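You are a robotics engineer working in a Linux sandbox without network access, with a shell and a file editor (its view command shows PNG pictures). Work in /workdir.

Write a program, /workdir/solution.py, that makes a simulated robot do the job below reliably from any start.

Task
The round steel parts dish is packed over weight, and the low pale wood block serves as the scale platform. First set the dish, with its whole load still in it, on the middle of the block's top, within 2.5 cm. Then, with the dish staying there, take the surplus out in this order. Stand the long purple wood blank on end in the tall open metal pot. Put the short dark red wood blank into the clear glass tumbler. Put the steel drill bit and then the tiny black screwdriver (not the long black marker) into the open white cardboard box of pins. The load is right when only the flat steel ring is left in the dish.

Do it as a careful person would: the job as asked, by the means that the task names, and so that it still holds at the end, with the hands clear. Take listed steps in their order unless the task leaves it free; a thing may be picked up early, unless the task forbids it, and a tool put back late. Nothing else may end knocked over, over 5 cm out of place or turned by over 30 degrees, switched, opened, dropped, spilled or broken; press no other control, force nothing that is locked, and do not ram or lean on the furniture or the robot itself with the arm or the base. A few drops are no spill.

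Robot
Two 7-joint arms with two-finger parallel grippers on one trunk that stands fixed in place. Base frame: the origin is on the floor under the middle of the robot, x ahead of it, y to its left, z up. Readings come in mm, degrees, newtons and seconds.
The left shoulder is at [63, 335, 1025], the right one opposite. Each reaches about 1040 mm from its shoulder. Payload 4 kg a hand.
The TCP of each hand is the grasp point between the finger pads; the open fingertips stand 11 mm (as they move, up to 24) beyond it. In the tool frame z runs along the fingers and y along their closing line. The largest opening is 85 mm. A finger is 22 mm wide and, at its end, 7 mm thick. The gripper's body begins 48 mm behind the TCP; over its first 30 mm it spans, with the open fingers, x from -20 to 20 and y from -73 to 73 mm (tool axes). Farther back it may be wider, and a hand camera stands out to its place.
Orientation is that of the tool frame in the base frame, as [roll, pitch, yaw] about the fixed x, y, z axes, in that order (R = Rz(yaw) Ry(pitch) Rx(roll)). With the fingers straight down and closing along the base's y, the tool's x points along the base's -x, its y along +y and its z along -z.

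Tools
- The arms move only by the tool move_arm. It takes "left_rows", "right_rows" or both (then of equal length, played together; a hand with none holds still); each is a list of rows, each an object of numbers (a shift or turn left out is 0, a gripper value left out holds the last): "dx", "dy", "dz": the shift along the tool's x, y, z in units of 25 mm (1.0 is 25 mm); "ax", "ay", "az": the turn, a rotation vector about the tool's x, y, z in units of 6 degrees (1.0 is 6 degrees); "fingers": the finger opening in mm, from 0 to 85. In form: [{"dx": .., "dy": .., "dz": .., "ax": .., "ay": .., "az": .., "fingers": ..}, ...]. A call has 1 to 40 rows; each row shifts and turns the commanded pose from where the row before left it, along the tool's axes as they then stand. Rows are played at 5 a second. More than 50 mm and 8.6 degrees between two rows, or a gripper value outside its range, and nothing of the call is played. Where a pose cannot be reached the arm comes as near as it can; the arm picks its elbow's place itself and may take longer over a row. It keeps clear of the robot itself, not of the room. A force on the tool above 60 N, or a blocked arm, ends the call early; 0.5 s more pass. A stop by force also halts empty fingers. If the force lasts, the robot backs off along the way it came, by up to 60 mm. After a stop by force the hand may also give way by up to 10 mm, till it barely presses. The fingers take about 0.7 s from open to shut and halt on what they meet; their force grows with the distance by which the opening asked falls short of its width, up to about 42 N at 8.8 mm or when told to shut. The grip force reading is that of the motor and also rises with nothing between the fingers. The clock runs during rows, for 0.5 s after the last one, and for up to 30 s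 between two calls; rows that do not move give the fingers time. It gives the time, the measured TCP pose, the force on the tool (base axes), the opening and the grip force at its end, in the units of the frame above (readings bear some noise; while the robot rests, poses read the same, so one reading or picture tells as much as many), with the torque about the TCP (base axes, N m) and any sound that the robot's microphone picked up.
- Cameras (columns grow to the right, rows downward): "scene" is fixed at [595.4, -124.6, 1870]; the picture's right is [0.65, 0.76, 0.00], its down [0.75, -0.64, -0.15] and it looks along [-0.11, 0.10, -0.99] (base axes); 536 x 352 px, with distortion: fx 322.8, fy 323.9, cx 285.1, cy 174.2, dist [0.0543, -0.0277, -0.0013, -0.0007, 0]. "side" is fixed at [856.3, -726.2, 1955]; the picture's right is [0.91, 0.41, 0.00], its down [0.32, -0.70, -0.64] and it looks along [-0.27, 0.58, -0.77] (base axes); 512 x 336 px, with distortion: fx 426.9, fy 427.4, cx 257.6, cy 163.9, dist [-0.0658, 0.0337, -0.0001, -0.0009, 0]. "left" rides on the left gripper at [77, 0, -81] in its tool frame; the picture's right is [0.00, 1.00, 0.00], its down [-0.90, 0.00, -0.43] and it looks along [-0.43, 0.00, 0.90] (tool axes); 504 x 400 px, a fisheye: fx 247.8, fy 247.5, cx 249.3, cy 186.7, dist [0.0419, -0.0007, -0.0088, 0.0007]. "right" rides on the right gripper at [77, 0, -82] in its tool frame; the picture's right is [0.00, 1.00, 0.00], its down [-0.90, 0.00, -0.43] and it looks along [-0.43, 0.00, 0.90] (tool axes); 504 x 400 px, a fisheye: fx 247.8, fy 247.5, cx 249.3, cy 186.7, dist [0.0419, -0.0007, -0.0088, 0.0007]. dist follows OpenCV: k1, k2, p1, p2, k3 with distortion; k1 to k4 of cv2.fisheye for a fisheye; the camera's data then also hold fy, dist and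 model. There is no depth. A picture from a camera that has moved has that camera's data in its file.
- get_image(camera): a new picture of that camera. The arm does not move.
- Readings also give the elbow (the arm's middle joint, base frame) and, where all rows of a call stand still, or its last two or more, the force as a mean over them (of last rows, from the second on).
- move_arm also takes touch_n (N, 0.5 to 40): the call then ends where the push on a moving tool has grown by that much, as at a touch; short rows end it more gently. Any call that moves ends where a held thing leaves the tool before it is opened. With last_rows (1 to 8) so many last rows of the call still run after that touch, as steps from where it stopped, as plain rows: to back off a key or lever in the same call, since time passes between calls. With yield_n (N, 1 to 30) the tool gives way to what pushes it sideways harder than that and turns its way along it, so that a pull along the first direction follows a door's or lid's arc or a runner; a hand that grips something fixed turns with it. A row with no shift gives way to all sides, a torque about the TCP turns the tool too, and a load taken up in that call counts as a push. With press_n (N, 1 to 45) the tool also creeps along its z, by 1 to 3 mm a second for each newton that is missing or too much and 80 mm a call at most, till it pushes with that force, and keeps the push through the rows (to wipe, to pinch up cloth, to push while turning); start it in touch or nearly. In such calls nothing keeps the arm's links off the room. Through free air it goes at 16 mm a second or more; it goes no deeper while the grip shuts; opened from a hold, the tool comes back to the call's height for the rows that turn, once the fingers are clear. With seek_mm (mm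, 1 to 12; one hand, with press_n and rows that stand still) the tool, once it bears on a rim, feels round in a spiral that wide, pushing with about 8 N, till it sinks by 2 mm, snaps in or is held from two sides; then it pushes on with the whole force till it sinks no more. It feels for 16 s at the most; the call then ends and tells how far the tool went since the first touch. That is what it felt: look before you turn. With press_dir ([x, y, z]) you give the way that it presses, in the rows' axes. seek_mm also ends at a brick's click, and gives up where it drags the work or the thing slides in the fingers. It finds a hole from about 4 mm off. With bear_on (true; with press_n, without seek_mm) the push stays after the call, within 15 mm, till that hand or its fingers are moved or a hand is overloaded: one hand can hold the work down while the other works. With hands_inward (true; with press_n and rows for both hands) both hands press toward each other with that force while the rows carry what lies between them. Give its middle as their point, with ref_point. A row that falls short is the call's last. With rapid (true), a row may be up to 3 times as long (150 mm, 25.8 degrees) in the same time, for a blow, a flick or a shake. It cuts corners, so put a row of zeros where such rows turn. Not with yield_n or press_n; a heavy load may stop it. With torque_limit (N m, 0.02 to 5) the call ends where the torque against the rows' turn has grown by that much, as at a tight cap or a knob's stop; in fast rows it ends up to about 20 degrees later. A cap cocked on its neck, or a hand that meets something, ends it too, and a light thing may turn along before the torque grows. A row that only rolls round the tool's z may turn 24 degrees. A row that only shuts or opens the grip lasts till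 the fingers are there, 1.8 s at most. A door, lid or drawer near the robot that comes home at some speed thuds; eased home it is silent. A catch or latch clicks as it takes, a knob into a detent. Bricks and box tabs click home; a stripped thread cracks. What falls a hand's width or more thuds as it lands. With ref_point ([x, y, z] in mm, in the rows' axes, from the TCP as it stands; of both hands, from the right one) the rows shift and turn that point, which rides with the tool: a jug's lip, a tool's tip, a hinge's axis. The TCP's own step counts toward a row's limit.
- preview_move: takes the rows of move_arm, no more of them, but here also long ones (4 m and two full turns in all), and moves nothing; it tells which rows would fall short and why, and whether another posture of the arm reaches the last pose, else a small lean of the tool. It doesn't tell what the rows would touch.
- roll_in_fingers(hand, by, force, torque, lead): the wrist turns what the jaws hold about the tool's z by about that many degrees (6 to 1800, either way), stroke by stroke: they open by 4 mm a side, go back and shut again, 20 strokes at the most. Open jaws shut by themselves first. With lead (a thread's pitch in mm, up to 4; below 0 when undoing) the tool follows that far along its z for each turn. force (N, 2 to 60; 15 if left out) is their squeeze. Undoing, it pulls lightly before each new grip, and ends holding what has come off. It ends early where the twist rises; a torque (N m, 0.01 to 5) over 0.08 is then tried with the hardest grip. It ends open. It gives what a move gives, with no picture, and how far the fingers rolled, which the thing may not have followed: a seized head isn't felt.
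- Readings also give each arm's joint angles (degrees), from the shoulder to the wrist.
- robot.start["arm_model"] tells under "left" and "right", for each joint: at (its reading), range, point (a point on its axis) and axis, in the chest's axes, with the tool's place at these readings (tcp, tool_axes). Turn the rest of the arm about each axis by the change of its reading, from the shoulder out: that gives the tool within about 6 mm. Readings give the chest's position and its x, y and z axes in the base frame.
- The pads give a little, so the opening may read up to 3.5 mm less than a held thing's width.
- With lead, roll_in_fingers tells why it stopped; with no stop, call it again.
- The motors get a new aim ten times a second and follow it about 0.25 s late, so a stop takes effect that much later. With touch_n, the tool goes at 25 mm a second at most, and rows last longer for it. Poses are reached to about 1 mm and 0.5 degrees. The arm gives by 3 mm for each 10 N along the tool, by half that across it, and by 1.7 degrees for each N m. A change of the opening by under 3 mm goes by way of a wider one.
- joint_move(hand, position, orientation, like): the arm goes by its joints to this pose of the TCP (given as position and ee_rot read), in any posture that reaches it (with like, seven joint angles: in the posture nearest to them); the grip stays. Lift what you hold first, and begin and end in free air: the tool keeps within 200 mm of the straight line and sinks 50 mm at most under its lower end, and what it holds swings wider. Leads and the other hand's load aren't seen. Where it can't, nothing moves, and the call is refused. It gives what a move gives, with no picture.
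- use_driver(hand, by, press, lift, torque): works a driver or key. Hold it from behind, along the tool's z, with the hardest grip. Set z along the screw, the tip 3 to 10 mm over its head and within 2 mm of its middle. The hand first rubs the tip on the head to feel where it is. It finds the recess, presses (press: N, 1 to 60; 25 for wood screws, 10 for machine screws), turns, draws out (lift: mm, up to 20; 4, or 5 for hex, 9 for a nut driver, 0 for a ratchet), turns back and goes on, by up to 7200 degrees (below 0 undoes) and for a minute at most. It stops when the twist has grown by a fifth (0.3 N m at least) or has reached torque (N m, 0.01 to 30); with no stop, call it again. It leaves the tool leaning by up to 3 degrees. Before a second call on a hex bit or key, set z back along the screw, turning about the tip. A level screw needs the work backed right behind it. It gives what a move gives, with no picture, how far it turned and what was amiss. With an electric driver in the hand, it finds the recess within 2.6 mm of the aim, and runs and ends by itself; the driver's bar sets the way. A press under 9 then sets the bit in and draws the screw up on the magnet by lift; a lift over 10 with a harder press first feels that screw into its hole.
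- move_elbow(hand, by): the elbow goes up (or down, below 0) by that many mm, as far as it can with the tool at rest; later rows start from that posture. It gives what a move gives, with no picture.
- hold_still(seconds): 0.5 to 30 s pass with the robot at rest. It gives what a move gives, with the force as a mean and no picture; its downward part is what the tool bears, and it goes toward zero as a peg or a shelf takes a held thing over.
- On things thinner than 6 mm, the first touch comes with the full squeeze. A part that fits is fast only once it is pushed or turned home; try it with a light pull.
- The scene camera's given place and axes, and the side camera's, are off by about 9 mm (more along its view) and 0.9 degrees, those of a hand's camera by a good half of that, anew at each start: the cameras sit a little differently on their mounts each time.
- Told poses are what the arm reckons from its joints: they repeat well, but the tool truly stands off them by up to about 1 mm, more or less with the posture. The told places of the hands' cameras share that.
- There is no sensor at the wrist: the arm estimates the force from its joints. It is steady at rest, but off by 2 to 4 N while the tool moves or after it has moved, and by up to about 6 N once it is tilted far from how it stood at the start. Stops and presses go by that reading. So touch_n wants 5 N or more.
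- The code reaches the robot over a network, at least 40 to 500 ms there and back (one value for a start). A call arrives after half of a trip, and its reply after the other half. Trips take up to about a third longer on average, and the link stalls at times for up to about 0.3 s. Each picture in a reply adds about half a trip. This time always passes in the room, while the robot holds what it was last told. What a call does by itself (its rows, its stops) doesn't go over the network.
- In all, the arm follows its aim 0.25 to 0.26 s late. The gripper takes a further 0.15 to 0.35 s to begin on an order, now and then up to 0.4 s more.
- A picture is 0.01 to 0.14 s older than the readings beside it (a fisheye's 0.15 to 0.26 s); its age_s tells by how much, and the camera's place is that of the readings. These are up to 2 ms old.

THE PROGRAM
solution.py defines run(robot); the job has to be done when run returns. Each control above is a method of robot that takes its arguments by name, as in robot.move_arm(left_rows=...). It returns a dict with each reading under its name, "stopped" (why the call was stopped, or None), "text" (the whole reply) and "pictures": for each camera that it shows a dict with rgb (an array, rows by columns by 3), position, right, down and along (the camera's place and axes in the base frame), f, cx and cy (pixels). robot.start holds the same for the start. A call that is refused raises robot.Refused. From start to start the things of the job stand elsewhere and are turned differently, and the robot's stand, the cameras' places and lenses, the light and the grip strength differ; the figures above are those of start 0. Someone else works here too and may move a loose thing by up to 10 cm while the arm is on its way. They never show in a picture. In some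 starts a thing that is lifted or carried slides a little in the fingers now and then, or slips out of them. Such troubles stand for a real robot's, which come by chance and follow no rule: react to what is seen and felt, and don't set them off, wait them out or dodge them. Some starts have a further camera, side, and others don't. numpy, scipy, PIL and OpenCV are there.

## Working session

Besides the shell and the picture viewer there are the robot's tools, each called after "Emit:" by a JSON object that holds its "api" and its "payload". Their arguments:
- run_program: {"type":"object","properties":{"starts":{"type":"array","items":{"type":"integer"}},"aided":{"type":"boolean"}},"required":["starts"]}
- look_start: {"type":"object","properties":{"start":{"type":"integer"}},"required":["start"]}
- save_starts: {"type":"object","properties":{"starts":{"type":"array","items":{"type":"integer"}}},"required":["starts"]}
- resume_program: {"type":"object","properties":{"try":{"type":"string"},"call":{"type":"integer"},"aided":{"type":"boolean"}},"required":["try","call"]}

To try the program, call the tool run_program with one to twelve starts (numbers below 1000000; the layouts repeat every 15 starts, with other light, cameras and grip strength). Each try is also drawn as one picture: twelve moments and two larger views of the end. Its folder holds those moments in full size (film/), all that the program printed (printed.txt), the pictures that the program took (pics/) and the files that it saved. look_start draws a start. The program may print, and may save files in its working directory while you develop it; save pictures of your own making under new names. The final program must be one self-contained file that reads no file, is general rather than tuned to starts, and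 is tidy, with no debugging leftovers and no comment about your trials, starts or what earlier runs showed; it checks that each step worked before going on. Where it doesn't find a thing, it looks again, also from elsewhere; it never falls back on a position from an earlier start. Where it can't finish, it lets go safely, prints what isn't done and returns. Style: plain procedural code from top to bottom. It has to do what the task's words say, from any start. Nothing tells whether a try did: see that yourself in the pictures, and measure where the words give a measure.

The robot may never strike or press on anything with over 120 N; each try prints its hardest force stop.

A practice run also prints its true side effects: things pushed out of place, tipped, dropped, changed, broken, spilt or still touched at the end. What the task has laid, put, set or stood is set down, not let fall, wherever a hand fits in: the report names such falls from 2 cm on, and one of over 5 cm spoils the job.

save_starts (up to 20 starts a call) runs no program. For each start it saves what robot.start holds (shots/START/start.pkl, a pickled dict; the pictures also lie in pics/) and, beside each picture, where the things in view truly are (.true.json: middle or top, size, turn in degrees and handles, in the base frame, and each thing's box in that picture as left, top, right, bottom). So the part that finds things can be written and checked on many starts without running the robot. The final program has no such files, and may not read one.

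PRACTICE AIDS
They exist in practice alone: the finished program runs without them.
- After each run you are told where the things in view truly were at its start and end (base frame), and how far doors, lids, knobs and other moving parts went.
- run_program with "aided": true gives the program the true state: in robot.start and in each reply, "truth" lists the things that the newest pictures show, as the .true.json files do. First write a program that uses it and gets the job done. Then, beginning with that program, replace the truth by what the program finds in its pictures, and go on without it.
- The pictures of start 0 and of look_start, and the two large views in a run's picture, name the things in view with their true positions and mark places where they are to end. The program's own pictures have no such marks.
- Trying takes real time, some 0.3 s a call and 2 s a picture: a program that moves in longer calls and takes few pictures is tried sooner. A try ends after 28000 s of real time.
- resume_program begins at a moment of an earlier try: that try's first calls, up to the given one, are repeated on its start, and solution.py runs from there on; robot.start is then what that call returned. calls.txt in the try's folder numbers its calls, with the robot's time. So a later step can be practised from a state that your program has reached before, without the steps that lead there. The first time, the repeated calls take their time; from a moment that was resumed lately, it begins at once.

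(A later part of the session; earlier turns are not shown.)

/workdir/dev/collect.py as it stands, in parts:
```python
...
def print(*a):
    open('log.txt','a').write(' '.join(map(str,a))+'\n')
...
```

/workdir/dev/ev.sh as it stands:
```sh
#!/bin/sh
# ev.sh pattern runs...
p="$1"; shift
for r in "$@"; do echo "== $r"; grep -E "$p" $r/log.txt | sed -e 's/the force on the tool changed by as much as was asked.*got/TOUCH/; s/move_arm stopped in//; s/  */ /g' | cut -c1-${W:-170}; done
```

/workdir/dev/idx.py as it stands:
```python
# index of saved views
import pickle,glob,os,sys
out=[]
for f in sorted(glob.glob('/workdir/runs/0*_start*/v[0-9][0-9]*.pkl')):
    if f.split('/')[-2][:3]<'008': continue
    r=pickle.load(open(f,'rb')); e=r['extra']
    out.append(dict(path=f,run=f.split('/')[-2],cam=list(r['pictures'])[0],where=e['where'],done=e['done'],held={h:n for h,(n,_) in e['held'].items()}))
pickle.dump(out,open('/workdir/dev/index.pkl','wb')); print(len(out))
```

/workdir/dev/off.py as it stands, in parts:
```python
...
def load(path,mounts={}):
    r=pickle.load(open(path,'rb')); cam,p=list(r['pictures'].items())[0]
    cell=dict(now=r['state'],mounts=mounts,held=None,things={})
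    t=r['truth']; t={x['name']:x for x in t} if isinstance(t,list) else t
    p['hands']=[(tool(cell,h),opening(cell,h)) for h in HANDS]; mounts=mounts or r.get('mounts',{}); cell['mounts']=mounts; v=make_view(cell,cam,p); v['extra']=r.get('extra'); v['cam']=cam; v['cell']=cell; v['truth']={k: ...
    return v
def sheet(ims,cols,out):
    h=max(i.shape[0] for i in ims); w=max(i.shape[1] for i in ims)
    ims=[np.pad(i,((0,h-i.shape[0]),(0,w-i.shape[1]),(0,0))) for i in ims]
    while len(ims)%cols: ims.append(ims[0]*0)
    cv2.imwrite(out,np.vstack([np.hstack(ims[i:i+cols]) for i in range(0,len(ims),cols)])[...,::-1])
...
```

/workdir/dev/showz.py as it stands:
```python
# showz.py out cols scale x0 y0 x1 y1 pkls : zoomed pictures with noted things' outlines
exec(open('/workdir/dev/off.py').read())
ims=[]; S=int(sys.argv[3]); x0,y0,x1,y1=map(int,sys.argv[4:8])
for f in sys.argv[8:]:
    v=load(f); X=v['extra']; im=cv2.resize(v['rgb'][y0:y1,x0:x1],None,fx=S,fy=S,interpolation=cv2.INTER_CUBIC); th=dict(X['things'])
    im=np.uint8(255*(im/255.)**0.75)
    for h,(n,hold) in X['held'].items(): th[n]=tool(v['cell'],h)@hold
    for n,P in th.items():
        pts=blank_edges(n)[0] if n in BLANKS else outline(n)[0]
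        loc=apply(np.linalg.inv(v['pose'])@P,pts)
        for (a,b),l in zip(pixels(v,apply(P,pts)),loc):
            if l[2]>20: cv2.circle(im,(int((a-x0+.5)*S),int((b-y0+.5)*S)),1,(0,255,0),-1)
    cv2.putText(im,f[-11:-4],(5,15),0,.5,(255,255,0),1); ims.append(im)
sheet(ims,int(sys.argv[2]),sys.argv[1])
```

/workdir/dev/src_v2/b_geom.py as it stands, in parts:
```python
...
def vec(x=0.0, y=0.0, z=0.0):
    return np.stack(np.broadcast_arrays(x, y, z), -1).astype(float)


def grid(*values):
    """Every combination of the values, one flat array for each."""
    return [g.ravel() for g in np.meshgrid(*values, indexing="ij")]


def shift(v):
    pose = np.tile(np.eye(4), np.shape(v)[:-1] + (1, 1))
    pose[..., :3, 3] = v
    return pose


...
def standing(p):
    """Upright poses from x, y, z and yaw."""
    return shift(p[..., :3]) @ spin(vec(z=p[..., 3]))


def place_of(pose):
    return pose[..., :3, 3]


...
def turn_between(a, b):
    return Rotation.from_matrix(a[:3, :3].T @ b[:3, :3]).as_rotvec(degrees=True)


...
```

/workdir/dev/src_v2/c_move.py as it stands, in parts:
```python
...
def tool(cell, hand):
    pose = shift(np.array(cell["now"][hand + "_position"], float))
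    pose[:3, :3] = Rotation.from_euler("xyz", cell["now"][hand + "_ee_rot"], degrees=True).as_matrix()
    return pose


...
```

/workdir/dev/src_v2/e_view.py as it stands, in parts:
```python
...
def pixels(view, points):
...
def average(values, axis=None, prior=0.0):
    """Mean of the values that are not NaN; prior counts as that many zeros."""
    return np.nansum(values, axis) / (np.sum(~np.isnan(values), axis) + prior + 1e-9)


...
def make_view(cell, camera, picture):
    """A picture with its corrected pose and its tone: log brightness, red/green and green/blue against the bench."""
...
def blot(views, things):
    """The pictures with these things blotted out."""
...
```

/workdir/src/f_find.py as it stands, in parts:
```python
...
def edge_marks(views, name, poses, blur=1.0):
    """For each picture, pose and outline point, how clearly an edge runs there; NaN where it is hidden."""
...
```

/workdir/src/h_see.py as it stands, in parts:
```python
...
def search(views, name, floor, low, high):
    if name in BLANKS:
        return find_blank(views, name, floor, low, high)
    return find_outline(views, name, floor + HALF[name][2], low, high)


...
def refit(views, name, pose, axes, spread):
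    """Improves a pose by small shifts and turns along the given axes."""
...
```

View /tmp/a.png

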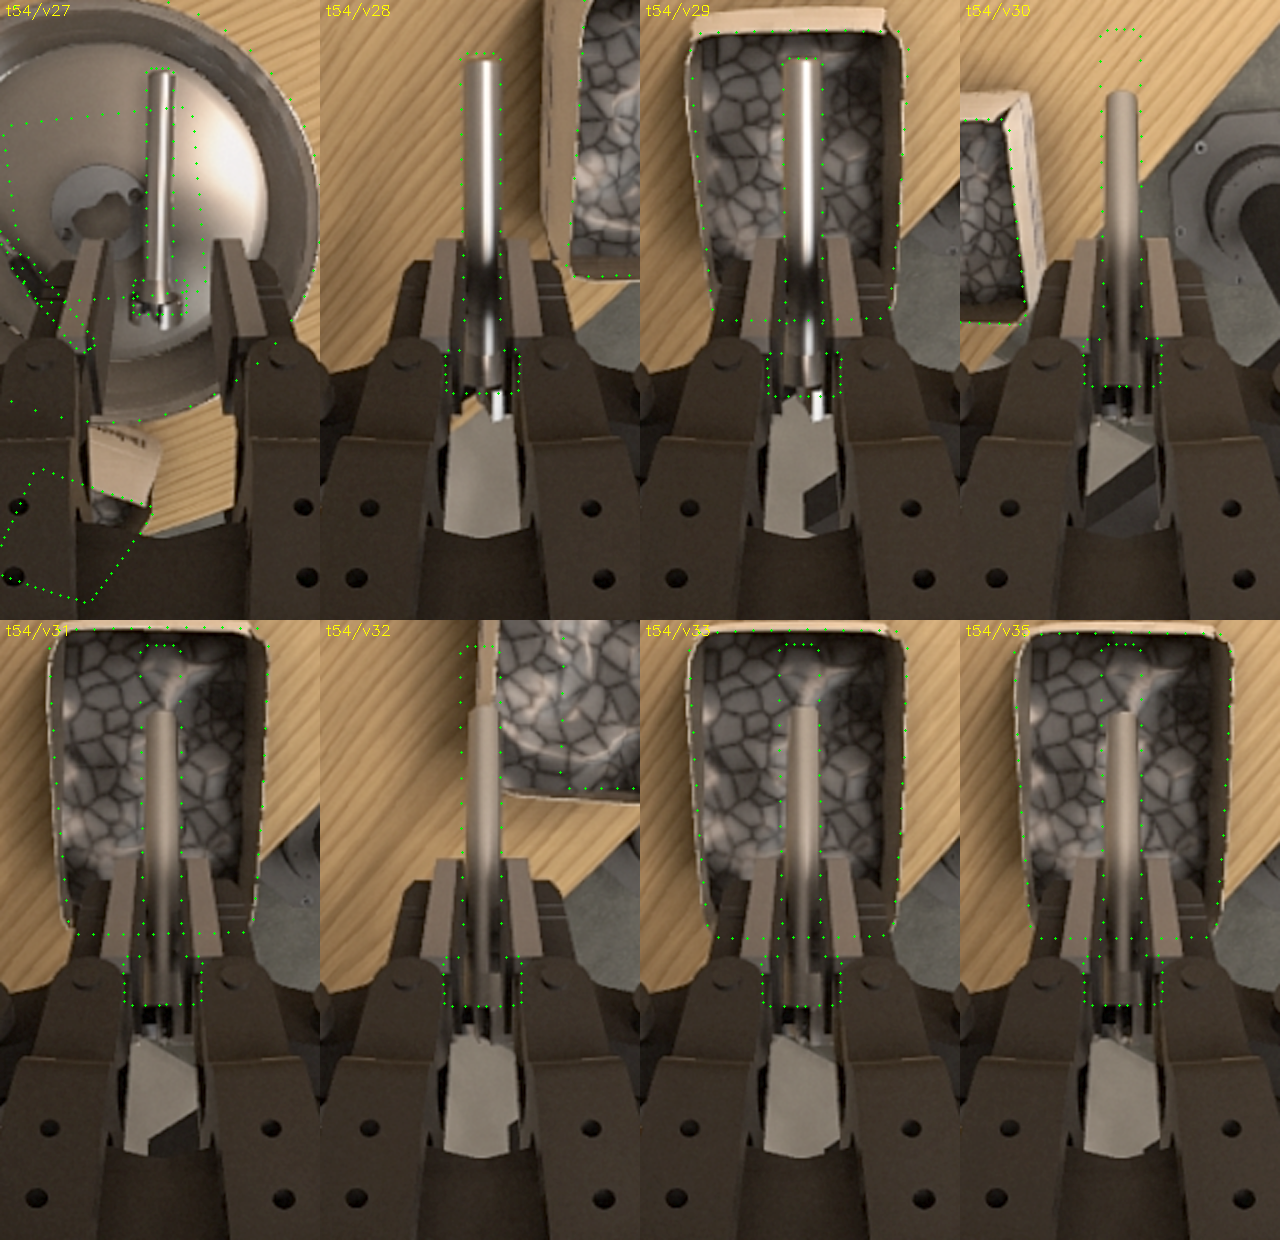

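```bash
cd /workdir && W=120 dev/ev.sh 'box at' runs/011_start53; W=120 dev/ev.sh 'survey|(box|dish|pot|block|tumbler) at' runs/011_start61 | head -14; cat > dev/slides.py <<'EOF'
import re,sys,numpy as np
for r in sys.argv[1:]:
    out=[];held=None;seen={}
    for l in open(r+'/log.txt'):
        m=re.search(r' pick (\w+) (right|left)',l)
        if m: held=m.group(1); out.append('|'+held[:3])
        if ' put held' in l: held=None
        m=re.search(r'refit (v\d+) (\w+) at.*fit (\S+) by \[(.*?)\] \[(.*?)\]',l)
        if m and held==m.group(2):
            d=np.linalg.norm(np.array(m.group(4).split(),float)); a=np.linalg.norm(np.array(m.group(5).split(),float))
            if m.group(1) in seen: out.append(f"{d:.0f}/{a:.0f}°({seen[m.group(1)][1:]}>{m.group(3)[1:]})")
            seen[m.group(1)]=m.group(3)
        m=re.search(r'lower left (\S+)',l)
        if m and held: out.append('L'+m.group(1))
    print(r[-2:],' '.join(out))
EOF
python3 dev/slides.py runs/011*
```

```text
== runs/011_start53
 23.5 c19 find_outline v4 box at [570. 24. 926.] yaw 167 pitch 0 fit 0.36
 222.9 c139 find_outline v26 box at [550. 18. 926.] yaw -0 pitch 0 fit 0.02
 222.9 c139 find_outline v26 box at [658. 21. 926.] yaw 167 pitch 0 fit 0.31
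 239.3 c151 find_outline v28 box at [660. 22. 926.] yaw 167 pitch 0 fit 0.30
 262.3 c171 find_outline v32 box at [660. 21. 926.] yaw 165 pitch 0 fit 0.38
 277.3 c183 find_outline v34 box at [660. 21. 926.] yaw 166 pitch 0 fit 0.29
== runs/011_start61
 25.3 c19 survey 1
 25.3 c19 find_outline v4 dish at [613. 170. 921.] yaw 0 pitch 0 fit 0.38
 25.3 c19 find_outline v4 block at [647. -51. 922.] yaw 9 pitch 0 fit 0.42
 25.3 c19 find_outline v4 pot at [829. 222. 950.] yaw 0 pitch 0 fit 0.49
 25.3 c19 find_outline v4 tumbler at [ 582. -303. 946.] yaw 0 pitch 0 fit 0.23
 25.3 c19 find_outline v4 box at [467. 203. 926.] yaw 103 pitch 0 fit 0.29
 37.7 c27 find_outline v6 dish at [612. 170. 921.] yaw 0 pitch 0 fit 0.37
 51.7 c31 refit v7 dish at [611. 170. 921.] yaw 0 pitch 0 fit 0.47 by [-0.7 -0.4 0. ] [0. 0. 0.]
 65.5 c39 refit v8 dish at [770. -27. 999.] yaw 0 pitch -0 fit 0.24 by [-0.7 1.4 -0.4] [0.1 0. 0. ]
 65.5 c39 refit v8 dish at [770. -27. 999.] yaw 0 pitch 0 fit 0.25 by [-0.4 1.5 -0.4] [ 0.3 -0.1 0.1]
 65.5 c39 find_outline v8 block at [645. -52. 922.] yaw 9 pitch 0 fit 0.31
 70.6 c43 refit v9 dish at [645. -51. 987.] yaw -0 pitch 0 fit 0.28 by [-0.2 0.4 -0. ] [ 0.1 -0.2 -0. ]
 70.6 c43 refit v9 dish at [645. -51. 987.] yaw -0 pitch 1 fit 0.28 by [ 0.1 0.8 -0.5] [ 0. -0.6 -0.1]
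50 |dis 2/0°(.29>.32) 0/0°(.36>.36) L3.3 |pur 1/2°(.33>.39) 1/1°(.40>.40) L1.9 |red 2/3°(.36>.40) 1/1°(.38>.39) L0.8 |bit 4/4°(.23>.26) 2/3°(.30>.28) L30.5 1/2°(.30>.31) 2/0°(.31>.30) L1.8 |scr 4/2°(.28>.29) 4/1°(.19>.20) L10.7
51 |dis 2/1°(.30>.32) 0/0°(.33>.34) L2.1 |pur 2/0°(.23>.28) 1/0°(.28>.28) L0.6 |red 2/2°(.43>.46) 3/1°(.43>.44) L0.6 |bit 1/4°(.24>.30) 1/1°(.22>.25) L3.8 |scr 3/2°(.32>.33) 2/5°(.21>.21) L10.0
52 |dis 2/1°(.26>.28) 1/0°(.34>.33) L2.3 |pur 2/1°(.36>.37) 1/1°(.38>.38) L1.1 |red 3/2°(.36>.39) 1/1°(.37>.37) L1.3 |bit 5/1°(.21>.23) 1/2°(.27>.28) L1.8 |scr 2/3°(.18>.31) 2/4°(.22>.24) L11.8
53 |dis 3/1°(.30>.34) 1/1°(.39>.38) L1.7 |pur 1/0°(.27>.27) 2/1°(.27>.28) L2.1 |red 2/2°(.42>.44) 0/0°(.43>.43) L0.9 |bit 1/1°(.30>.31) 1/0°(.29>.30) L2.8 |scr 2/2°(.23>.34) 3/5°(.22>.24) L10.4
54 |dis 4/2°(.22>.32) 0/0°(.32>.33) L2.3 |pur 1/2°(.29>.34) 1/0°(.36>.37) L2.5 |red 2/3°(.34>.37) 2/5°(.35>.34) L1.5 |bit 2/3°(.26>.30) 7/3°(.24>.29) L24.6 2/1°(.18>.18) 3/3°(.21>.20) L24.7 2/0°(.13>.14) 4/1°(.19>.22) L24.6 3/1°(.16>.17) 3/1°(.16>.18) L24.4
55 |dis 5/2°(.22>.33) 1/1°(.34>.35) L0.5 |pur 3/2°(.31>.33) 1/0°(.32>.34) L0.8 |red 3/2°(.36>.39) 2/0°(.40>.41) L1.2 |bit 1/5°(.24>.32) 1/0°(.22>.24) L1.5 |scr 3/5°(.28>.32) 3/3°(.16>.18) L1.0
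56 |dis 4/1°(.28>.35) 1/0°(.35>.35) L1.6 |pur 2/2°(.31>.34) 1/1°(.33>.34) L0.8 |red 3/1°(.32>.37) 3/1°(.40>.43) L1.6 |bit 1/2°(.28>.31) 2/3°(.21>.26) L2.8 |scr 4/2°(.26>.27) 3/2°(.16>.19) L9.8
57 |dis 1/1°(.29>.29) 0/0°(.32>.31) L1.8 |pur 3/4°(.19>.25) 1/0°(.27>.29) L1.7 |red 2/3°(.33>.38) 2/1°(.40>.41) L0.4 |bit 1/4°(.27>.24) 7/5°(.26>.24) L1.7 |scr 1/1°(.25>.26) 3/1°(.17>.18) L9.8
58 |dis 4/2°(.19>.29) 1/0°(.32>.32) L1.9 |pur 3/2°(.31>.33) 1/1°(.29>.29) L2.9 |red 4/2°(.32>.36) 2/1°(.36>.36) L0.7 |bit 5/4°(.30>.27) 1/1°(.23>.27) L1.0 |scr 5/1°(.23>.25) 3/4°(.22>.23) L1.1
59 |dis 2/3°(.31>.39) 0/0°(.32>.32) L3.9 |pur 0/1°(.33>.34) 1/1°(.34>.34) L3.8 |red 3/5°(.45>.60) 0/0°(.61>.61) L0.9 |bit 2/3°(.14>.26) 1/2°(.28>.27) L1.2 |scr 2/2°(.31>.33) 2/0°(.27>.26) L10.4
60 |dis 2/1°(.25>.28) 1/1°(.31>.32) L3.1 |pur 2/1°(.58>.67) 1/1°(.67>.68) L2.1 |red 2/2°(.38>.40) 1/0°(.39>.40) L0.8 |bit 1/2°(.29>.31) 2/2°(.27>.31) L2.8 |scr 4/2°(.26>.31) 3/4°(.20>.20) L7.3
61 |dis 2/0°(.24>.25) 1/1°(.28>.28) L0.9 |pur 2/0°(.27>.28) 1/1°(.30>.31) L1.6 |red 3/2°(.42>.45) 1/0°(.42>.43) L1.5 |bit 3/3°(.24>.28) 7/0°(.19>.29) L21.6 12/7°(.16>.20) 5/3°(.13>.18) L22.1 11/9°(.11>.19) 4/1°(.21>.25) L0.5 |scr 2/2°(.25>.32) 1/2°(.19>.26) L1.6
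```

```bash
cd /workdir && W=150 dev/ev.sh 'refit v(2[5-9]|3[0-3]) bit|box at|pick bit' runs/011_start50 runs/011_start61 | cut -c1-130| head -40; r=runs/011_start50; q=runs/011_start61; python3 dev/showz.py /tmp/a.png 4 2 170 70 330 340 $r/v26.pkl $r/v27.pkl $r/v28.pkl $r/v29.pkl $q/v26.pkl $q/v27.pkl $q/v28.pkl $q/v29.pkl
```

```text
== runs/011_start50
 24.8 c19 find_outline v4 box at [548. -56. 926.] yaw 66 pitch 0 fit 0.34
 193.7 c127 refit v25 bit at [ 487. -199. 966.] yaw -36 pitch 0 fit 0.30 by [0.4 0.2 0. ] [ 0. 0. -1.2]
 200.9 c131 pick bit right cost 2.0 w24 tilt 0>12 yaw None
 206.8 c135 refit v26 bit at [ 523. -154. 1037.] yaw 66 pitch 10 fit 0.23 by [-0.5 -1.5 0. ] [-0. 1.8 0. ]
 206.8 c135 refit v26 bit at [ 524. -150. 1034.] yaw 66 pitch 16 fit 0.26 by [ 1. 2.3 -2.9] [ 0. -3.7 -0. ]
 206.8 c135 find_outline v26 box at [547. -59. 926.] yaw 66 pitch 0 fit 0.14
 211.2 c139 refit v27 bit at [547. -59. 991.] yaw 66 pitch 12 fit 0.30 by [ 0.1 0.2 -0. ] [ 0. -0. -0.]
 211.2 c139 refit v27 bit at [547. -57. 990.] yaw 66 pitch 9 fit 0.28 by [ 0.8 1.8 -0.4] [-0. 3. 0.]
 220.1 c146 refit v28 bit at [ 603. -112. 1034.] yaw 66 pitch 14 fit 0.30 by [-0. 0.1 -0.6] [ 0. -1.6 -0. ]
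 220.1 c146 refit v28 bit at [ 603. -112. 1034.] yaw 66 pitch 14 fit 0.31 by [-0.1 0.1 -0.6] [ 0. -1.6 -0. ]
 220.1 c146 find_outline v28 box at [546. -58. 926.] yaw 66 pitch 0 fit 0.17
 224.2 c150 refit v29 bit at [546. -59. 990.] yaw 66 pitch 13 fit 0.31 by [-0.2 -0.4 -0.3] [ 0. -0.6 -0. ]
 224.2 c150 refit v29 bit at [546. -59. 989.] yaw 66 pitch 12 fit 0.30 by [-0.4 -0.8 -1.6] [-0. 0.2 0. ]
 236.2 c158 find_outline v30 box at [546. -60. 926.] yaw 66 pitch 0 fit 0.15
 263.3 c178 find_outline v34 box at [546. -59. 926.] yaw 67 pitch 0 fit 0.16
 279.6 c190 find_outline v36 box at [546. -59. 926.] yaw 66 pitch 0 fit 0.14
== runs/011_start61
 25.3 c19 find_outline v4 box at [467. 203. 926.] yaw 103 pitch 0 fit 0.29
 212.6 c129 refit v25 bit at [642. -73. 966.] yaw -27 pitch 0 fit 0.23 by [0.1 0.4 0. ] [ 0. 0. -0.7]
 220.0 c133 pick bit left cost 3.6 w24 tilt 15>3 yaw None
 225.8 c137 refit v26 bit at [ 531. 227. 1043.] yaw -77 pitch -14 fit 0.24 by [-0.7 2.6 0.2] [ 0. 1.9 -0. ]
 225.8 c137 refit v26 bit at [ 531. 227. 1043.] yaw -77 pitch -15 fit 0.28 by [-0.7 2.6 -0.3] [ 0. 3. -0.]
 225.8 c137 find_outline v26 box at [464. 204. 926.] yaw 102 pitch 0 fit 0.26
 230.1 c141 refit v27 bit at [464. 203. 987.] yaw -78 pitch -12 fit 0.19 by [ 0.1 -1.3 0.2] [-0. -0.1 0. ]
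 230.1 c141 refit v27 bit at [466. 198. 989.] yaw -78 pitch -12 fit 0.29 by [ 2.1 -6.7 1.8] [-0. -0.3 0. ]
 240.2 c148 refit v28 bit at [ 572. 299. 1045.] yaw -78 pitch -13 fit 0.16 by [ 0.2 -0. 0.4] [ 0. 0.7 -0. ]
 240.2 c148 refit v28 bit at [ 570. 310. 1042.] yaw -78 pitch -19 fit 0.20 by [-2.7 11.6 -3. ] [ 0. 6.9 -0. ]
 240.2 c148 find_outline v28 box at [464. 203. 926.] yaw 103 pitch 0 fit 0.24
 244.9 c152 refit v29 bit at [463. 204. 987.] yaw -77 pitch -13 fit 0.13 by [-0.2 0.1 -0.1] [ 0. 0.6 -0. ]
 244.9 c152 refit v29 bit at [464. 199. 987.] yaw -77 pitch -9 fit 0.18 by [ 0.4 -4.7 -0.1] [-0. -3.4 0. ]
 254.7 c159 refit v30 bit at [573. 215. 992.] yaw -77 pitch -13 fit 0.11 by [ 0.1 -0. -0.3] [ 0. 0.5 -0. ]
 254.7 c159 refit v30 bit at [570. 226. 991.] yaw -77 pitch -20 fit 0.19 by [-2.6 10.3 -1.2] [ 0.1 8.5 -0. ]
 254.7 c159 find_outline v30 box at [463. 203. 926.] yaw 102 pitch 0 fit 0.14
 259.2 c163 refit v31 bit at [463. 204. 988.] yaw -78 pitch -13 fit 0.21 by [-0.2 0.2 0. ] [ 0. 1.3 -0. ]
 259.2 c163 refit v31 bit at [465. 199. 989.] yaw -78 pitch -13 fit 0.25 by [ 1.3 -4.1 1. ] [ 0. 1. -0.]
 271.8 c171 find_outline v32 box at [464. 204. 926.] yaw 103 pitch 0 fit 0.30
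 301.9 c191 find_outline v36 box at [464. 203. 926.] yaw 103 pitch 0 fit 0.17
 318.9 c203 find_outline v38 box at [464. 203. 926.] yaw 102 pitch 0 fit 0.27
```

View /tmp/a.png

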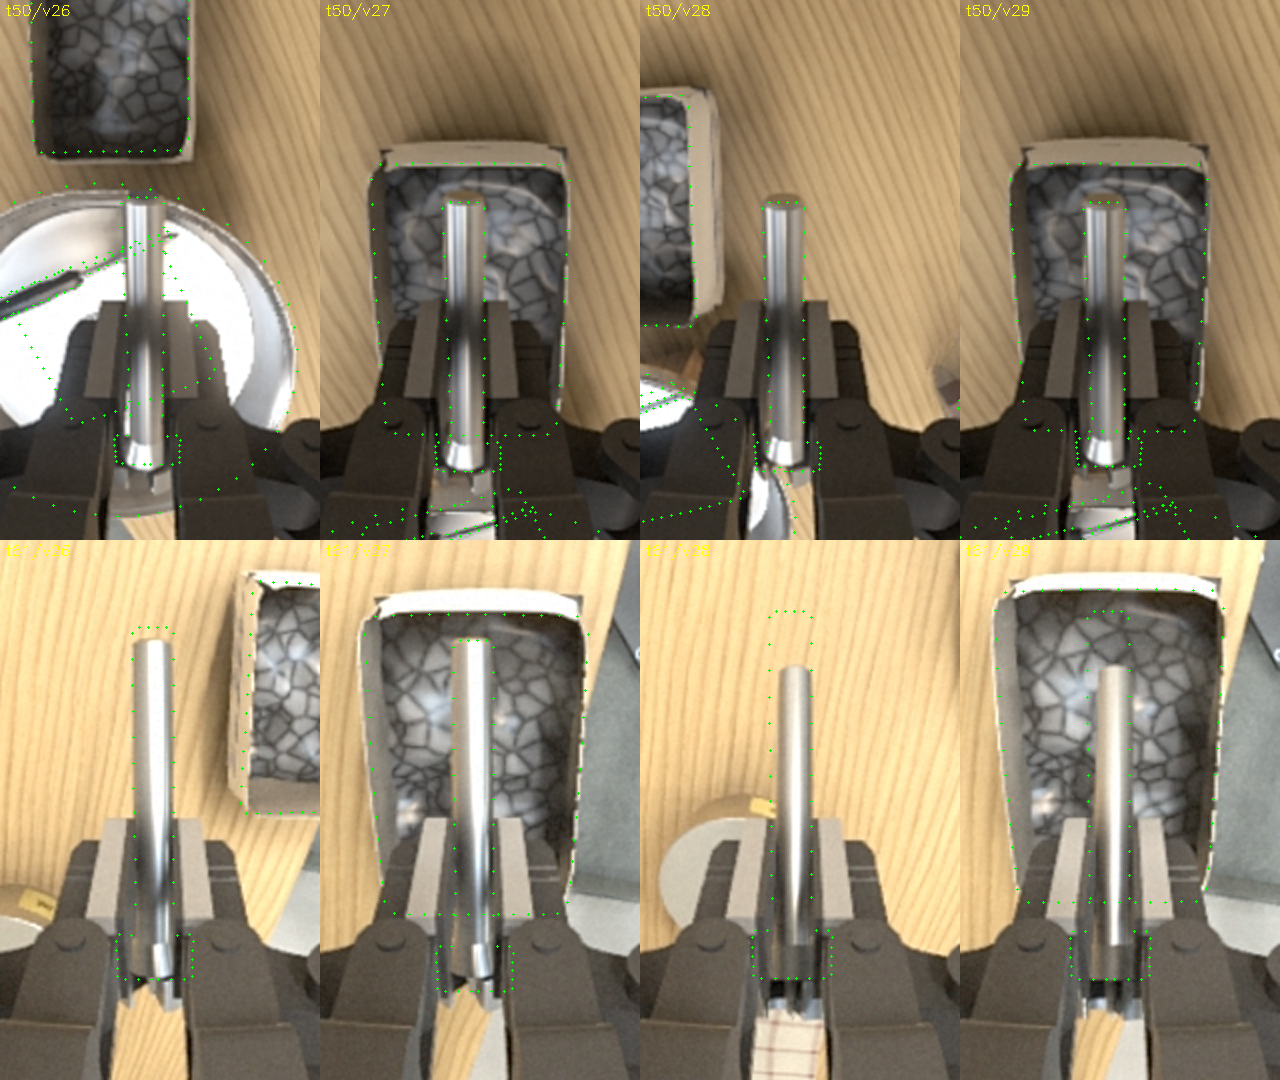

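```bash
cd /workdir && python3 dev/idx.py && cat > dev/q14.py <<'EOF'
exec(open('/workdir/dev/off.py').read())
ix=pickle.load(open('/workdir/dev/index.pkl','rb'))
for e in ix:
    w=e['where']
    if not w or not w[-1].startswith('inspect') or not e['held']: continue
    n,=e['held'].values()
    if n not in sys.argv[1].split(','): continue
    v=load(e['path']); X=v['extra']; (h,(n,hold)),=X['held'].items()
    now=tool(v['cell'],h); P=now@hold; ax=now@shift(vec(z=15)); s=''
    for sp in ((3,.5,2,0,4,0),(6,.5,3,0,14,0)):
        t=time.time(); A,fa=refit([v],n,P,ax,sp); d=np.linalg.inv(ax)@A@np.linalg.inv(P)@ax
        s+=' | %.2f x%5.1f z%5.1f a%5.1f'%(fa,d[0,3],d[2,3],turn_between(np.eye(4),d)[1])+(' e%.1f'%abs((place_of(A)-v['truth'][n]['centre'])@A[:3,0]) if n in v['truth'] else '')
    print(e['path'][-10:-4],n[:3],s)
EOF
python3 dev/q14.py bit > /tmp/o1 & python3 dev/q14.py screwdriver > /tmp/o2; wait; cat /tmp/o1 /tmp/o2
```

```text
1105
t0/v29 bit  | 0.29 x -1.0 z  1.8 a -3.0 e0.1 | 0.32 x -1.9 z  1.4 a-21.6 e2.8
31/v26 bit  | 0.34 x -0.4 z -2.7 a -2.2 e1.7 | 0.36 x -1.6 z -0.3 a  1.8 e1.6
35/v29 bit  | 0.22 x -0.3 z  0.7 a -2.8 e0.7 | 0.23 x  2.4 z  2.6 a  0.5 e2.2
36/v34 bit  | 0.30 x -0.3 z  0.3 a -2.1 e0.7 | 0.30 x -0.2 z -0.0 a -2.0 e0.8
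37/v31 bit  | 0.21 x  3.0 z -0.7 a  0.6 e1.0 | 0.25 x  2.3 z  0.3 a  6.9 e1.9
40/v26 bit  | 0.28 x -0.2 z -1.7 a  0.6 e0.2 | 0.28 x -0.3 z -1.3 a  0.3 e0.3
44/v30 bit  | 0.30 x -1.7 z  0.1 a -3.6 | 0.30 x -2.6 z  2.7 a -6.3
46/v27 bit  | 0.25 x  1.5 z -0.4 a -5.4 | 0.27 x  3.6 z  0.5 a-11.3
47/v26 bit  | 0.27 x -0.1 z -0.3 a -1.2 | 0.26 x -1.1 z  0.1 a  4.3
47/v27 bit  | 0.29 x -0.9 z  0.6 a  1.7 | 0.27 x -0.3 z  1.9 a -2.0
47/v29 bit  | 0.31 x -5.5 z -0.1 a -1.5 | 0.32 x -4.4 z  2.5 a -9.0
47/v31 bit  | 0.20 x -7.3 z -0.4 a  2.7 | 0.21 x -4.8 z  0.2 a -9.6
47/v32 bit  | 0.27 x -0.7 z  1.8 a -2.1 | 0.29 x  3.3 z -1.4 a-16.7
47/v38 bit  | 0.27 x  4.7 z  2.9 a  1.3 | 0.29 x  9.4 z -2.1 a-13.6
47/v39 bit  | 0.34 x -0.1 z -0.2 a -0.0 | 0.33 x  0.1 z  1.2 a -2.4
47/v41 bit  | 0.34 x -6.9 z -0.7 a -3.8 | 0.35 x -5.8 z  2.2 a-11.6
48/v26 bit  | 0.24 x  0.5 z -1.2 a  0.3 | 0.24 x  0.6 z -1.6 a  0.5
49/v27 bit  | 0.16 x -0.1 z  0.2 a -0.4 | 0.14 x  1.4 z  1.8 a -6.8
50/v26 bit  | 0.26 x  1.5 z  2.9 a  3.7 | 0.28 x  2.5 z  2.4 a-30.7
50/v28 bit  | 0.31 x -0.2 z  0.4 a  1.6 | 0.31 x  0.4 z  2.7 a  9.3
51/v26 bit  | 0.30 x -0.0 z  0.2 a -4.2 | 0.34 x  0.0 z -1.2 a-17.8
52/v26 bit  | 0.23 x  5.4 z -0.0 a -1.1 | 0.21 x  6.2 z -0.2 a -6.2
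53/v26 bit  | 0.31 x -0.1 z  1.3 a -0.9 | 0.31 x -0.3 z  1.8 a -1.3
54/v28 bit  | 0.30 x -0.3 z -1.4 a -2.9 | 0.30 x  2.1 z -3.7 a -8.9
54/v30 bit  | 0.18 x -0.9 z  1.4 a -0.7 | 0.27 x -5.6 z  1.1 a-23.6
54/v32 bit  | 0.14 x  1.4 z -1.4 a -0.0 | 0.19 x -7.3 z  1.0 a-19.1
54/v34 bit  | 0.17 x -1.1 z  2.4 a -1.2 | 0.25 x -6.7 z  1.2 a-21.8
55/v26 bit  | 0.32 x -0.7 z  0.7 a  5.3 | 0.32 x -0.7 z  0.7 a  5.4
56/v26 bit  | 0.31 x -0.1 z  0.6 a -2.4 | 0.25 x -0.7 z -0.9 a-17.0
57/v26 bit  | 0.24 x -0.2 z -0.2 a -3.5 | 0.24 x -0.1 z -0.4 a -3.3
58/v26 bit  | 0.27 x  4.9 z  1.0 a -3.8 | 0.29 x  2.1 z  1.6 a-16.2
59/v26 bit  | 0.26 x -1.1 z  0.8 a -2.8 | 0.26 x -1.9 z  3.4 a -5.7
60/v26 bit  | 0.31 x  0.0 z  1.2 a -2.1 | 0.32 x -0.2 z  0.8 a-23.7
61/v26 bit  | 0.28 x -2.2 z -0.3 a -3.0 | 0.28 x -1.8 z  0.0 a -4.1
61/v28 bit  | 0.20 x-11.0 z  0.6 a -6.9 | 0.26 x -6.4 z  1.0 a-19.5
61/v30 bit  | 0.19 x -9.4 z -1.6 a -8.5 | 0.25 x -8.0 z -1.1 a-12.9
t0/v35 scr  | 0.26 x  4.1 z  1.6 a -1.5 e3.8 | 0.27 x  5.0 z  2.2 a  2.2 e4.9
31/v32 scr  | 0.19 x  2.1 z -0.6 a  3.9 e1.2 | 0.24 x -1.1 z  1.6 a 18.1 e1.5
35/v35 scr  | 0.24 x  3.5 z  2.9 a -0.4 e1.7 | 0.24 x  2.8 z  4.3 a -3.9 e0.8
36/v40 scr  | 0.28 x  0.2 z  0.6 a  1.3 e0.1 | 0.37 x  8.9 z  5.4 a 57.8 e13.2
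40/v32 scr  | 0.28 x  1.2 z  2.7 a  0.3 e2.2 | 0.28 x  3.9 z  2.4 a-15.0 e2.7
44/v36 scr  | 0.32 x  2.4 z  1.1 a  2.2 | 0.33 x  4.3 z -0.3 a -9.4
46/v33 scr  | 0.32 x  1.1 z -0.7 a  1.1 | 0.32 x -1.1 z  2.4 a 26.8
47/v47 scr  | 0.32 x  1.6 z  1.1 a -2.9 | 0.33 x  3.3 z  1.8 a-14.8
48/v32 scr  | 0.20 x  4.7 z  1.0 a  1.6 | 0.33 x 11.2 z  4.4 a 59.9
49/v33 scr  | 0.24 x  1.1 z  1.3 a  2.2 | 0.23 x  8.9 z  2.0 a 57.7
50/v34 scr  | 0.29 x  3.7 z  0.9 a  2.1 | 0.24 x  7.5 z  5.4 a 47.3
51/v32 scr  | 0.33 x  0.7 z  2.3 a -1.9 | 0.34 x  2.9 z  0.8 a-10.7
52/v32 scr  | 0.31 x  2.0 z -0.8 a -2.9 | 0.29 x -0.8 z  2.1 a 35.3
53/v32 scr  | 0.34 x  2.1 z  0.7 a -2.5 | 0.35 x  2.7 z  0.6 a -4.7
55/v32 scr  | 0.32 x  2.2 z -0.0 a  4.7 | 0.34 x  0.5 z  1.5 a 27.6
56/v32 scr  | 0.27 x  3.1 z  2.4 a  2.5 | 0.41 x  9.2 z  4.9 a 52.8
57/v32 scr  | 0.26 x  0.3 z  0.6 a  0.9 | 0.26 x  0.4 z  1.8 a 10.6
58/v32 scr  | 0.25 x  4.6 z  1.7 a  1.4 | 0.36 x 11.1 z  4.7 a 55.6
59/v32 scr  | 0.33 x  1.4 z  0.3 a  2.0 | 0.33 x  3.2 z -0.1 a -9.6
60/v32 scr  | 0.31 x  3.3 z  2.0 a  2.3 | 0.39 x  8.5 z  6.4 a 53.2
61/v36 scr  | 0.32 x  2.6 z -1.0 a -1.7 | 0.33 x  4.4 z -1.6 a -5.7
```

```bash
cd /workdir && cat > dev/q15.py <<'EOF'
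exec(open('/workdir/dev/off.py').read())
r=sys.argv[1]; name=sys.argv[2]; A=np.array(eval(sys.argv[3]),float); B=np.array(eval(sys.argv[4]),float)
for f in sorted(glob.glob(r+'/v*.pkl')):
    v=load(f); s=''
    for p in (A,B):
        P=standing(p); m=edge_marks([v],name,shift(vec(*grid(np.arange(-6,7,1.5),np.arange(-6,7,1.5))))@P)
        s+=' %.2f/%2d'%(average(m,(0,2),4).max(),np.sum(~np.isnan(m[0,40])))
    print(f[-7:-4],v['cell']['now']['t'],v['cam'],place_of(tool(v['cell'],v['cam'])).round(),s,v['extra']['where'][-2:])
EOF
python3 dev/q15.py runs/011_start53 box '[570,25,926,167]' '[659,23,926,167]' | head -28
```

```text
v01 7.2 left [ 480.  219. 1220.]  0.60/48 0.13/48 ['survey']
v02 11.2 left [ 690.  140. 1220.]  0.58/27 0.16/33 ['survey']
v03 19.5 right [ 480. -220. 1221.]  0.62/48 0.18/48 ['survey']
v04 23.5 right [ 690. -141. 1221.]  0.00/ 0 0.16/26 ['survey']
v05 31.7 right [ 606.  170. 1030.]  0.55/20 0.13/48 ['find:dish', 'inspect:dish']
v06 35.6 right [ 671.   65. 1037.]  0.56/23 0.16/39 ['find:dish', 'inspect:dish']
v07 56.8 right [583. 125. 991.]  0.31/14 0.36/ 7 ['do_step:dish', 'pick:dish']
v08 68.7 right [ 588.  -42. 1069.]  0.13/48 0.36/48 ['put', 'inspect:block']
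v09 73.5 right [ 502. -150. 1008.]  0.12/35 0.42/48 ['do_step:dish', 'put']
v10 84.9 right [ 543. -146. 1080.]  0.13/48 0.64/38 ['has_arrived:dish', 'inspect:dish']
v11 88.5 right [ 571. -122. 1092.]  0.16/48 0.67/31 ['find:purple', 'inspect:dish']
v12 91.9 right [ 502. -184. 1081.]  0.13/35 0.58/15 ['find:purple', 'inspect:dish']
v13 106.9 left [ 559.  -54. 1053.]  0.12/17 0.53/19 ['do_step:purple', 'pick:purple']
v14 122.2 left [ 843.  298. 1086.]  0.00/ 0 0.61/16 ['put', 'inspect:pot']
v15 126.5 left [ 892.  225. 1143.]  0.00/ 0 0.17/ 0 ['do_step:purple', 'put']
v16 140.2 left [ 881.  219. 1087.]  0.00/ 0 0.00/ 0 ['has_arrived:purple', 'inspect:pot']
v17 145.6 left [ 520. -103. 1080.]  0.13/45 0.62/48 ['find:red', 'inspect:dish']
v18 149.0 left [ 466.  -27. 1076.]  0.18/48 0.61/48 ['find:red', 'inspect:dish']
v19 164.7 right [ 594. -123. 1042.]  0.19/34 0.49/40 ['do_step:red', 'pick:red']
v20 178.0 right [ 652. -190. 1093.]  0.27/48 0.63/48 ['put', 'inspect:tumbler']
v21 182.0 right [ 703. -124. 1072.]  0.20/48 0.60/48 ['do_step:red', 'put']
v22 194.9 right [ 642. -145. 1048.]  0.20/48 0.65/48 ['has_arrived:red', 'inspect:tumbler']
v23 198.6 right [ 546. -133. 1092.]  0.15/48 0.66/32 ['find:bit', 'inspect:dish']
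v24 202.4 right [ 491. -122. 1043.]  0.22/23 0.10/ 0 ['find:bit', 'inspect:dish']
v25 211.0 right [ 551. -127. 1041.]  0.29/43 0.61/48 ['do_step:bit', 'pick:bit']
v26 222.9 right [ 574.  112. 1049.]  0.13/48 0.61/48 ['put', 'inspect:box']
v27 227.1 right [ 644.   25. 1014.]  0.10/ 1 0.53/30 ['do_step:bit', 'put']
v28 239.3 right [ 617.   24. 1050.]  0.15/48 0.64/48 ['has_arrived:bit', 'inspect:box']
```

```bash
cd /workdir && cat > dev/q16.py <<'EOF'
exec(open('/workdir/dev/off.py').read())
ix=pickle.load(open('/workdir/dev/index.pkl','rb'))
R=[]
for e in ix:
    if e['run']<'011' or e['run'][-2:] in('53','54') or 'survey' in e['where'][-1]: continue
    v=load(e['path']); X=v['extra']; vs=[v]
    for h,(n,hold) in X['held'].items(): vs=blot(vs,{n:tool(v['cell'],h)@hold})
    if not X['held'] or 'dish' not in e['held'].values(): vs2=blot(vs,{'dish':X['things']['dish']})
    else: vs2=vs
    for name in ('pot','tumbler','box'):
        P=X['things'][name]; m=edge_marks(vs2,name,shift(vec(*grid(np.arange(-6,7,1.5),np.arange(-6,7,1.5))))@P)
        s=average(m,(0,2),4); c=np.sum(~np.isnan(m),(0,2)).min()
        R.append((e['run'][-2:],e['path'][-7:-4],name,s.max(),c,np.linalg.norm(place_of(P)-place_of(v['pose'])),e['where'][-1]))
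pickle.dump(R,open('/tmp/q16.pkl','wb'))
for name in ('pot','tumbler','box'):
    for lo,hi in ((0,250),(250,400),(400,1000)):
        s=np.array([r[3] for r in R if r[2]==name and r[4]>=24 and lo<=r[5]<hi]); print(name,lo,len(s),np.percentile(s,[0,5,15,50]) if len(s) else '')
for run in sorted({r[0] for r in R}):
    print(run,[' '.join(f"{r[2][0]}{r[3]:.2f}/{r[4]}" for r in R if r[0]==run and r[1]==k) for k in ('v07','v08')])
EOF
python3 dev/q16.py
```

```text
pot 0 14 [0.66 0.68 0.7  0.76]
pot 250 68 [0.26 0.47 0.59 0.74]
pot 400 17 [0.19 0.2  0.24 0.35]
tumbler 0 36 [0.48 0.56 0.58 0.63]
tumbler 250 83 [0.24 0.36 0.46 0.54]
tumbler 400 10 [0.28 0.28 0.3  0.4 ]
box 0 68 [0.5  0.56 0.58 0.61]
box 250 117 [0.36 0.48 0.55 0.6 ]
box 400 11 [0.35 0.37 0.47 0.59]
50 ['p0.00/0 t0.00/0 b0.58/27', 'p0.37/43 t0.61/23 b0.00/0']
51 ['p0.00/0 t0.00/0 b0.46/11', 'p0.59/31 t0.29/4 b0.57/15']
52 ['p0.00/0 t0.00/0 b0.31/6', 'p0.50/48 t0.00/0 b0.64/22']
55 ['p0.00/0 t0.00/0 b0.55/19', 'p0.00/0 t0.00/0 b0.12/0']
56 ['p0.00/0 t0.00/0 b0.00/0', 'p0.47/46 t0.00/0 b0.14/0']
57 ['p0.00/0 t0.00/0 b0.55/11', 'p0.66/36 t0.00/0 b0.00/0']
58 ['p0.46/7 t0.00/0 b0.00/0', 'p0.58/32 t0.00/0 b0.58/28']
59 ['p0.00/0 t0.00/0 b0.54/21', 'p0.00/0 t0.44/48 b0.00/0']
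60 ['p0.00/0 t0.00/0 b0.52/18', 'p0.71/27 t0.60/17 b0.00/0']
61 ['p0.26/42 t0.00/0 b0.50/24', 'p0.00/0 t0.00/0 b0.00/0']
```

```bash
cd /workdir && ls runs/011_start53/film runs/011_start53/pics | head -30; ls shots | head -20; cat > dev/q17.py <<'EOF'
exec(open('/workdir/dev/off.py').read())
ims=[]
for s in (1,4,8,11):
    st=pickle.load(open(f'/workdir/shots/{s}/start.pkl','rb')); p=st['pictures']['scene']
    v=make_view(dict(mounts={}),'scene',dict(p,hands=[]))
    xs,ys=np.arange(1050,380,-1.6),np.arange(350,-550,-1.6)
    w=pixels(v,vec(xs[:,None],ys,940.)); ims.append(cv2.remap(p['rgb'],w,None,cv2.INTER_CUBIC))
sheet(ims,2,'/tmp/a.png')
EOF
python3 dev/q17.py
```

```text
runs/011_start53/film:
00_0s.png
01_18s.png
02_36s.png
03_64s.png
04_84s.png
05_106s.png
06_128s.png
07_154s.png
08_188s.png
09_222s.png
10_261s.png
11_292s.png

runs/011_start53/pics:
000_left.json
000_left.png
000_right.json
000_right.png
000_scene.json
000_scene.png
000_side.json
000_side.png
006_left.json
006_left.png
011_left.json
011_left.png
018_right.json
018_right.png
023_right.json
0
1
10
11
12
13
14
2
3
4
5
6
7
8
9
```

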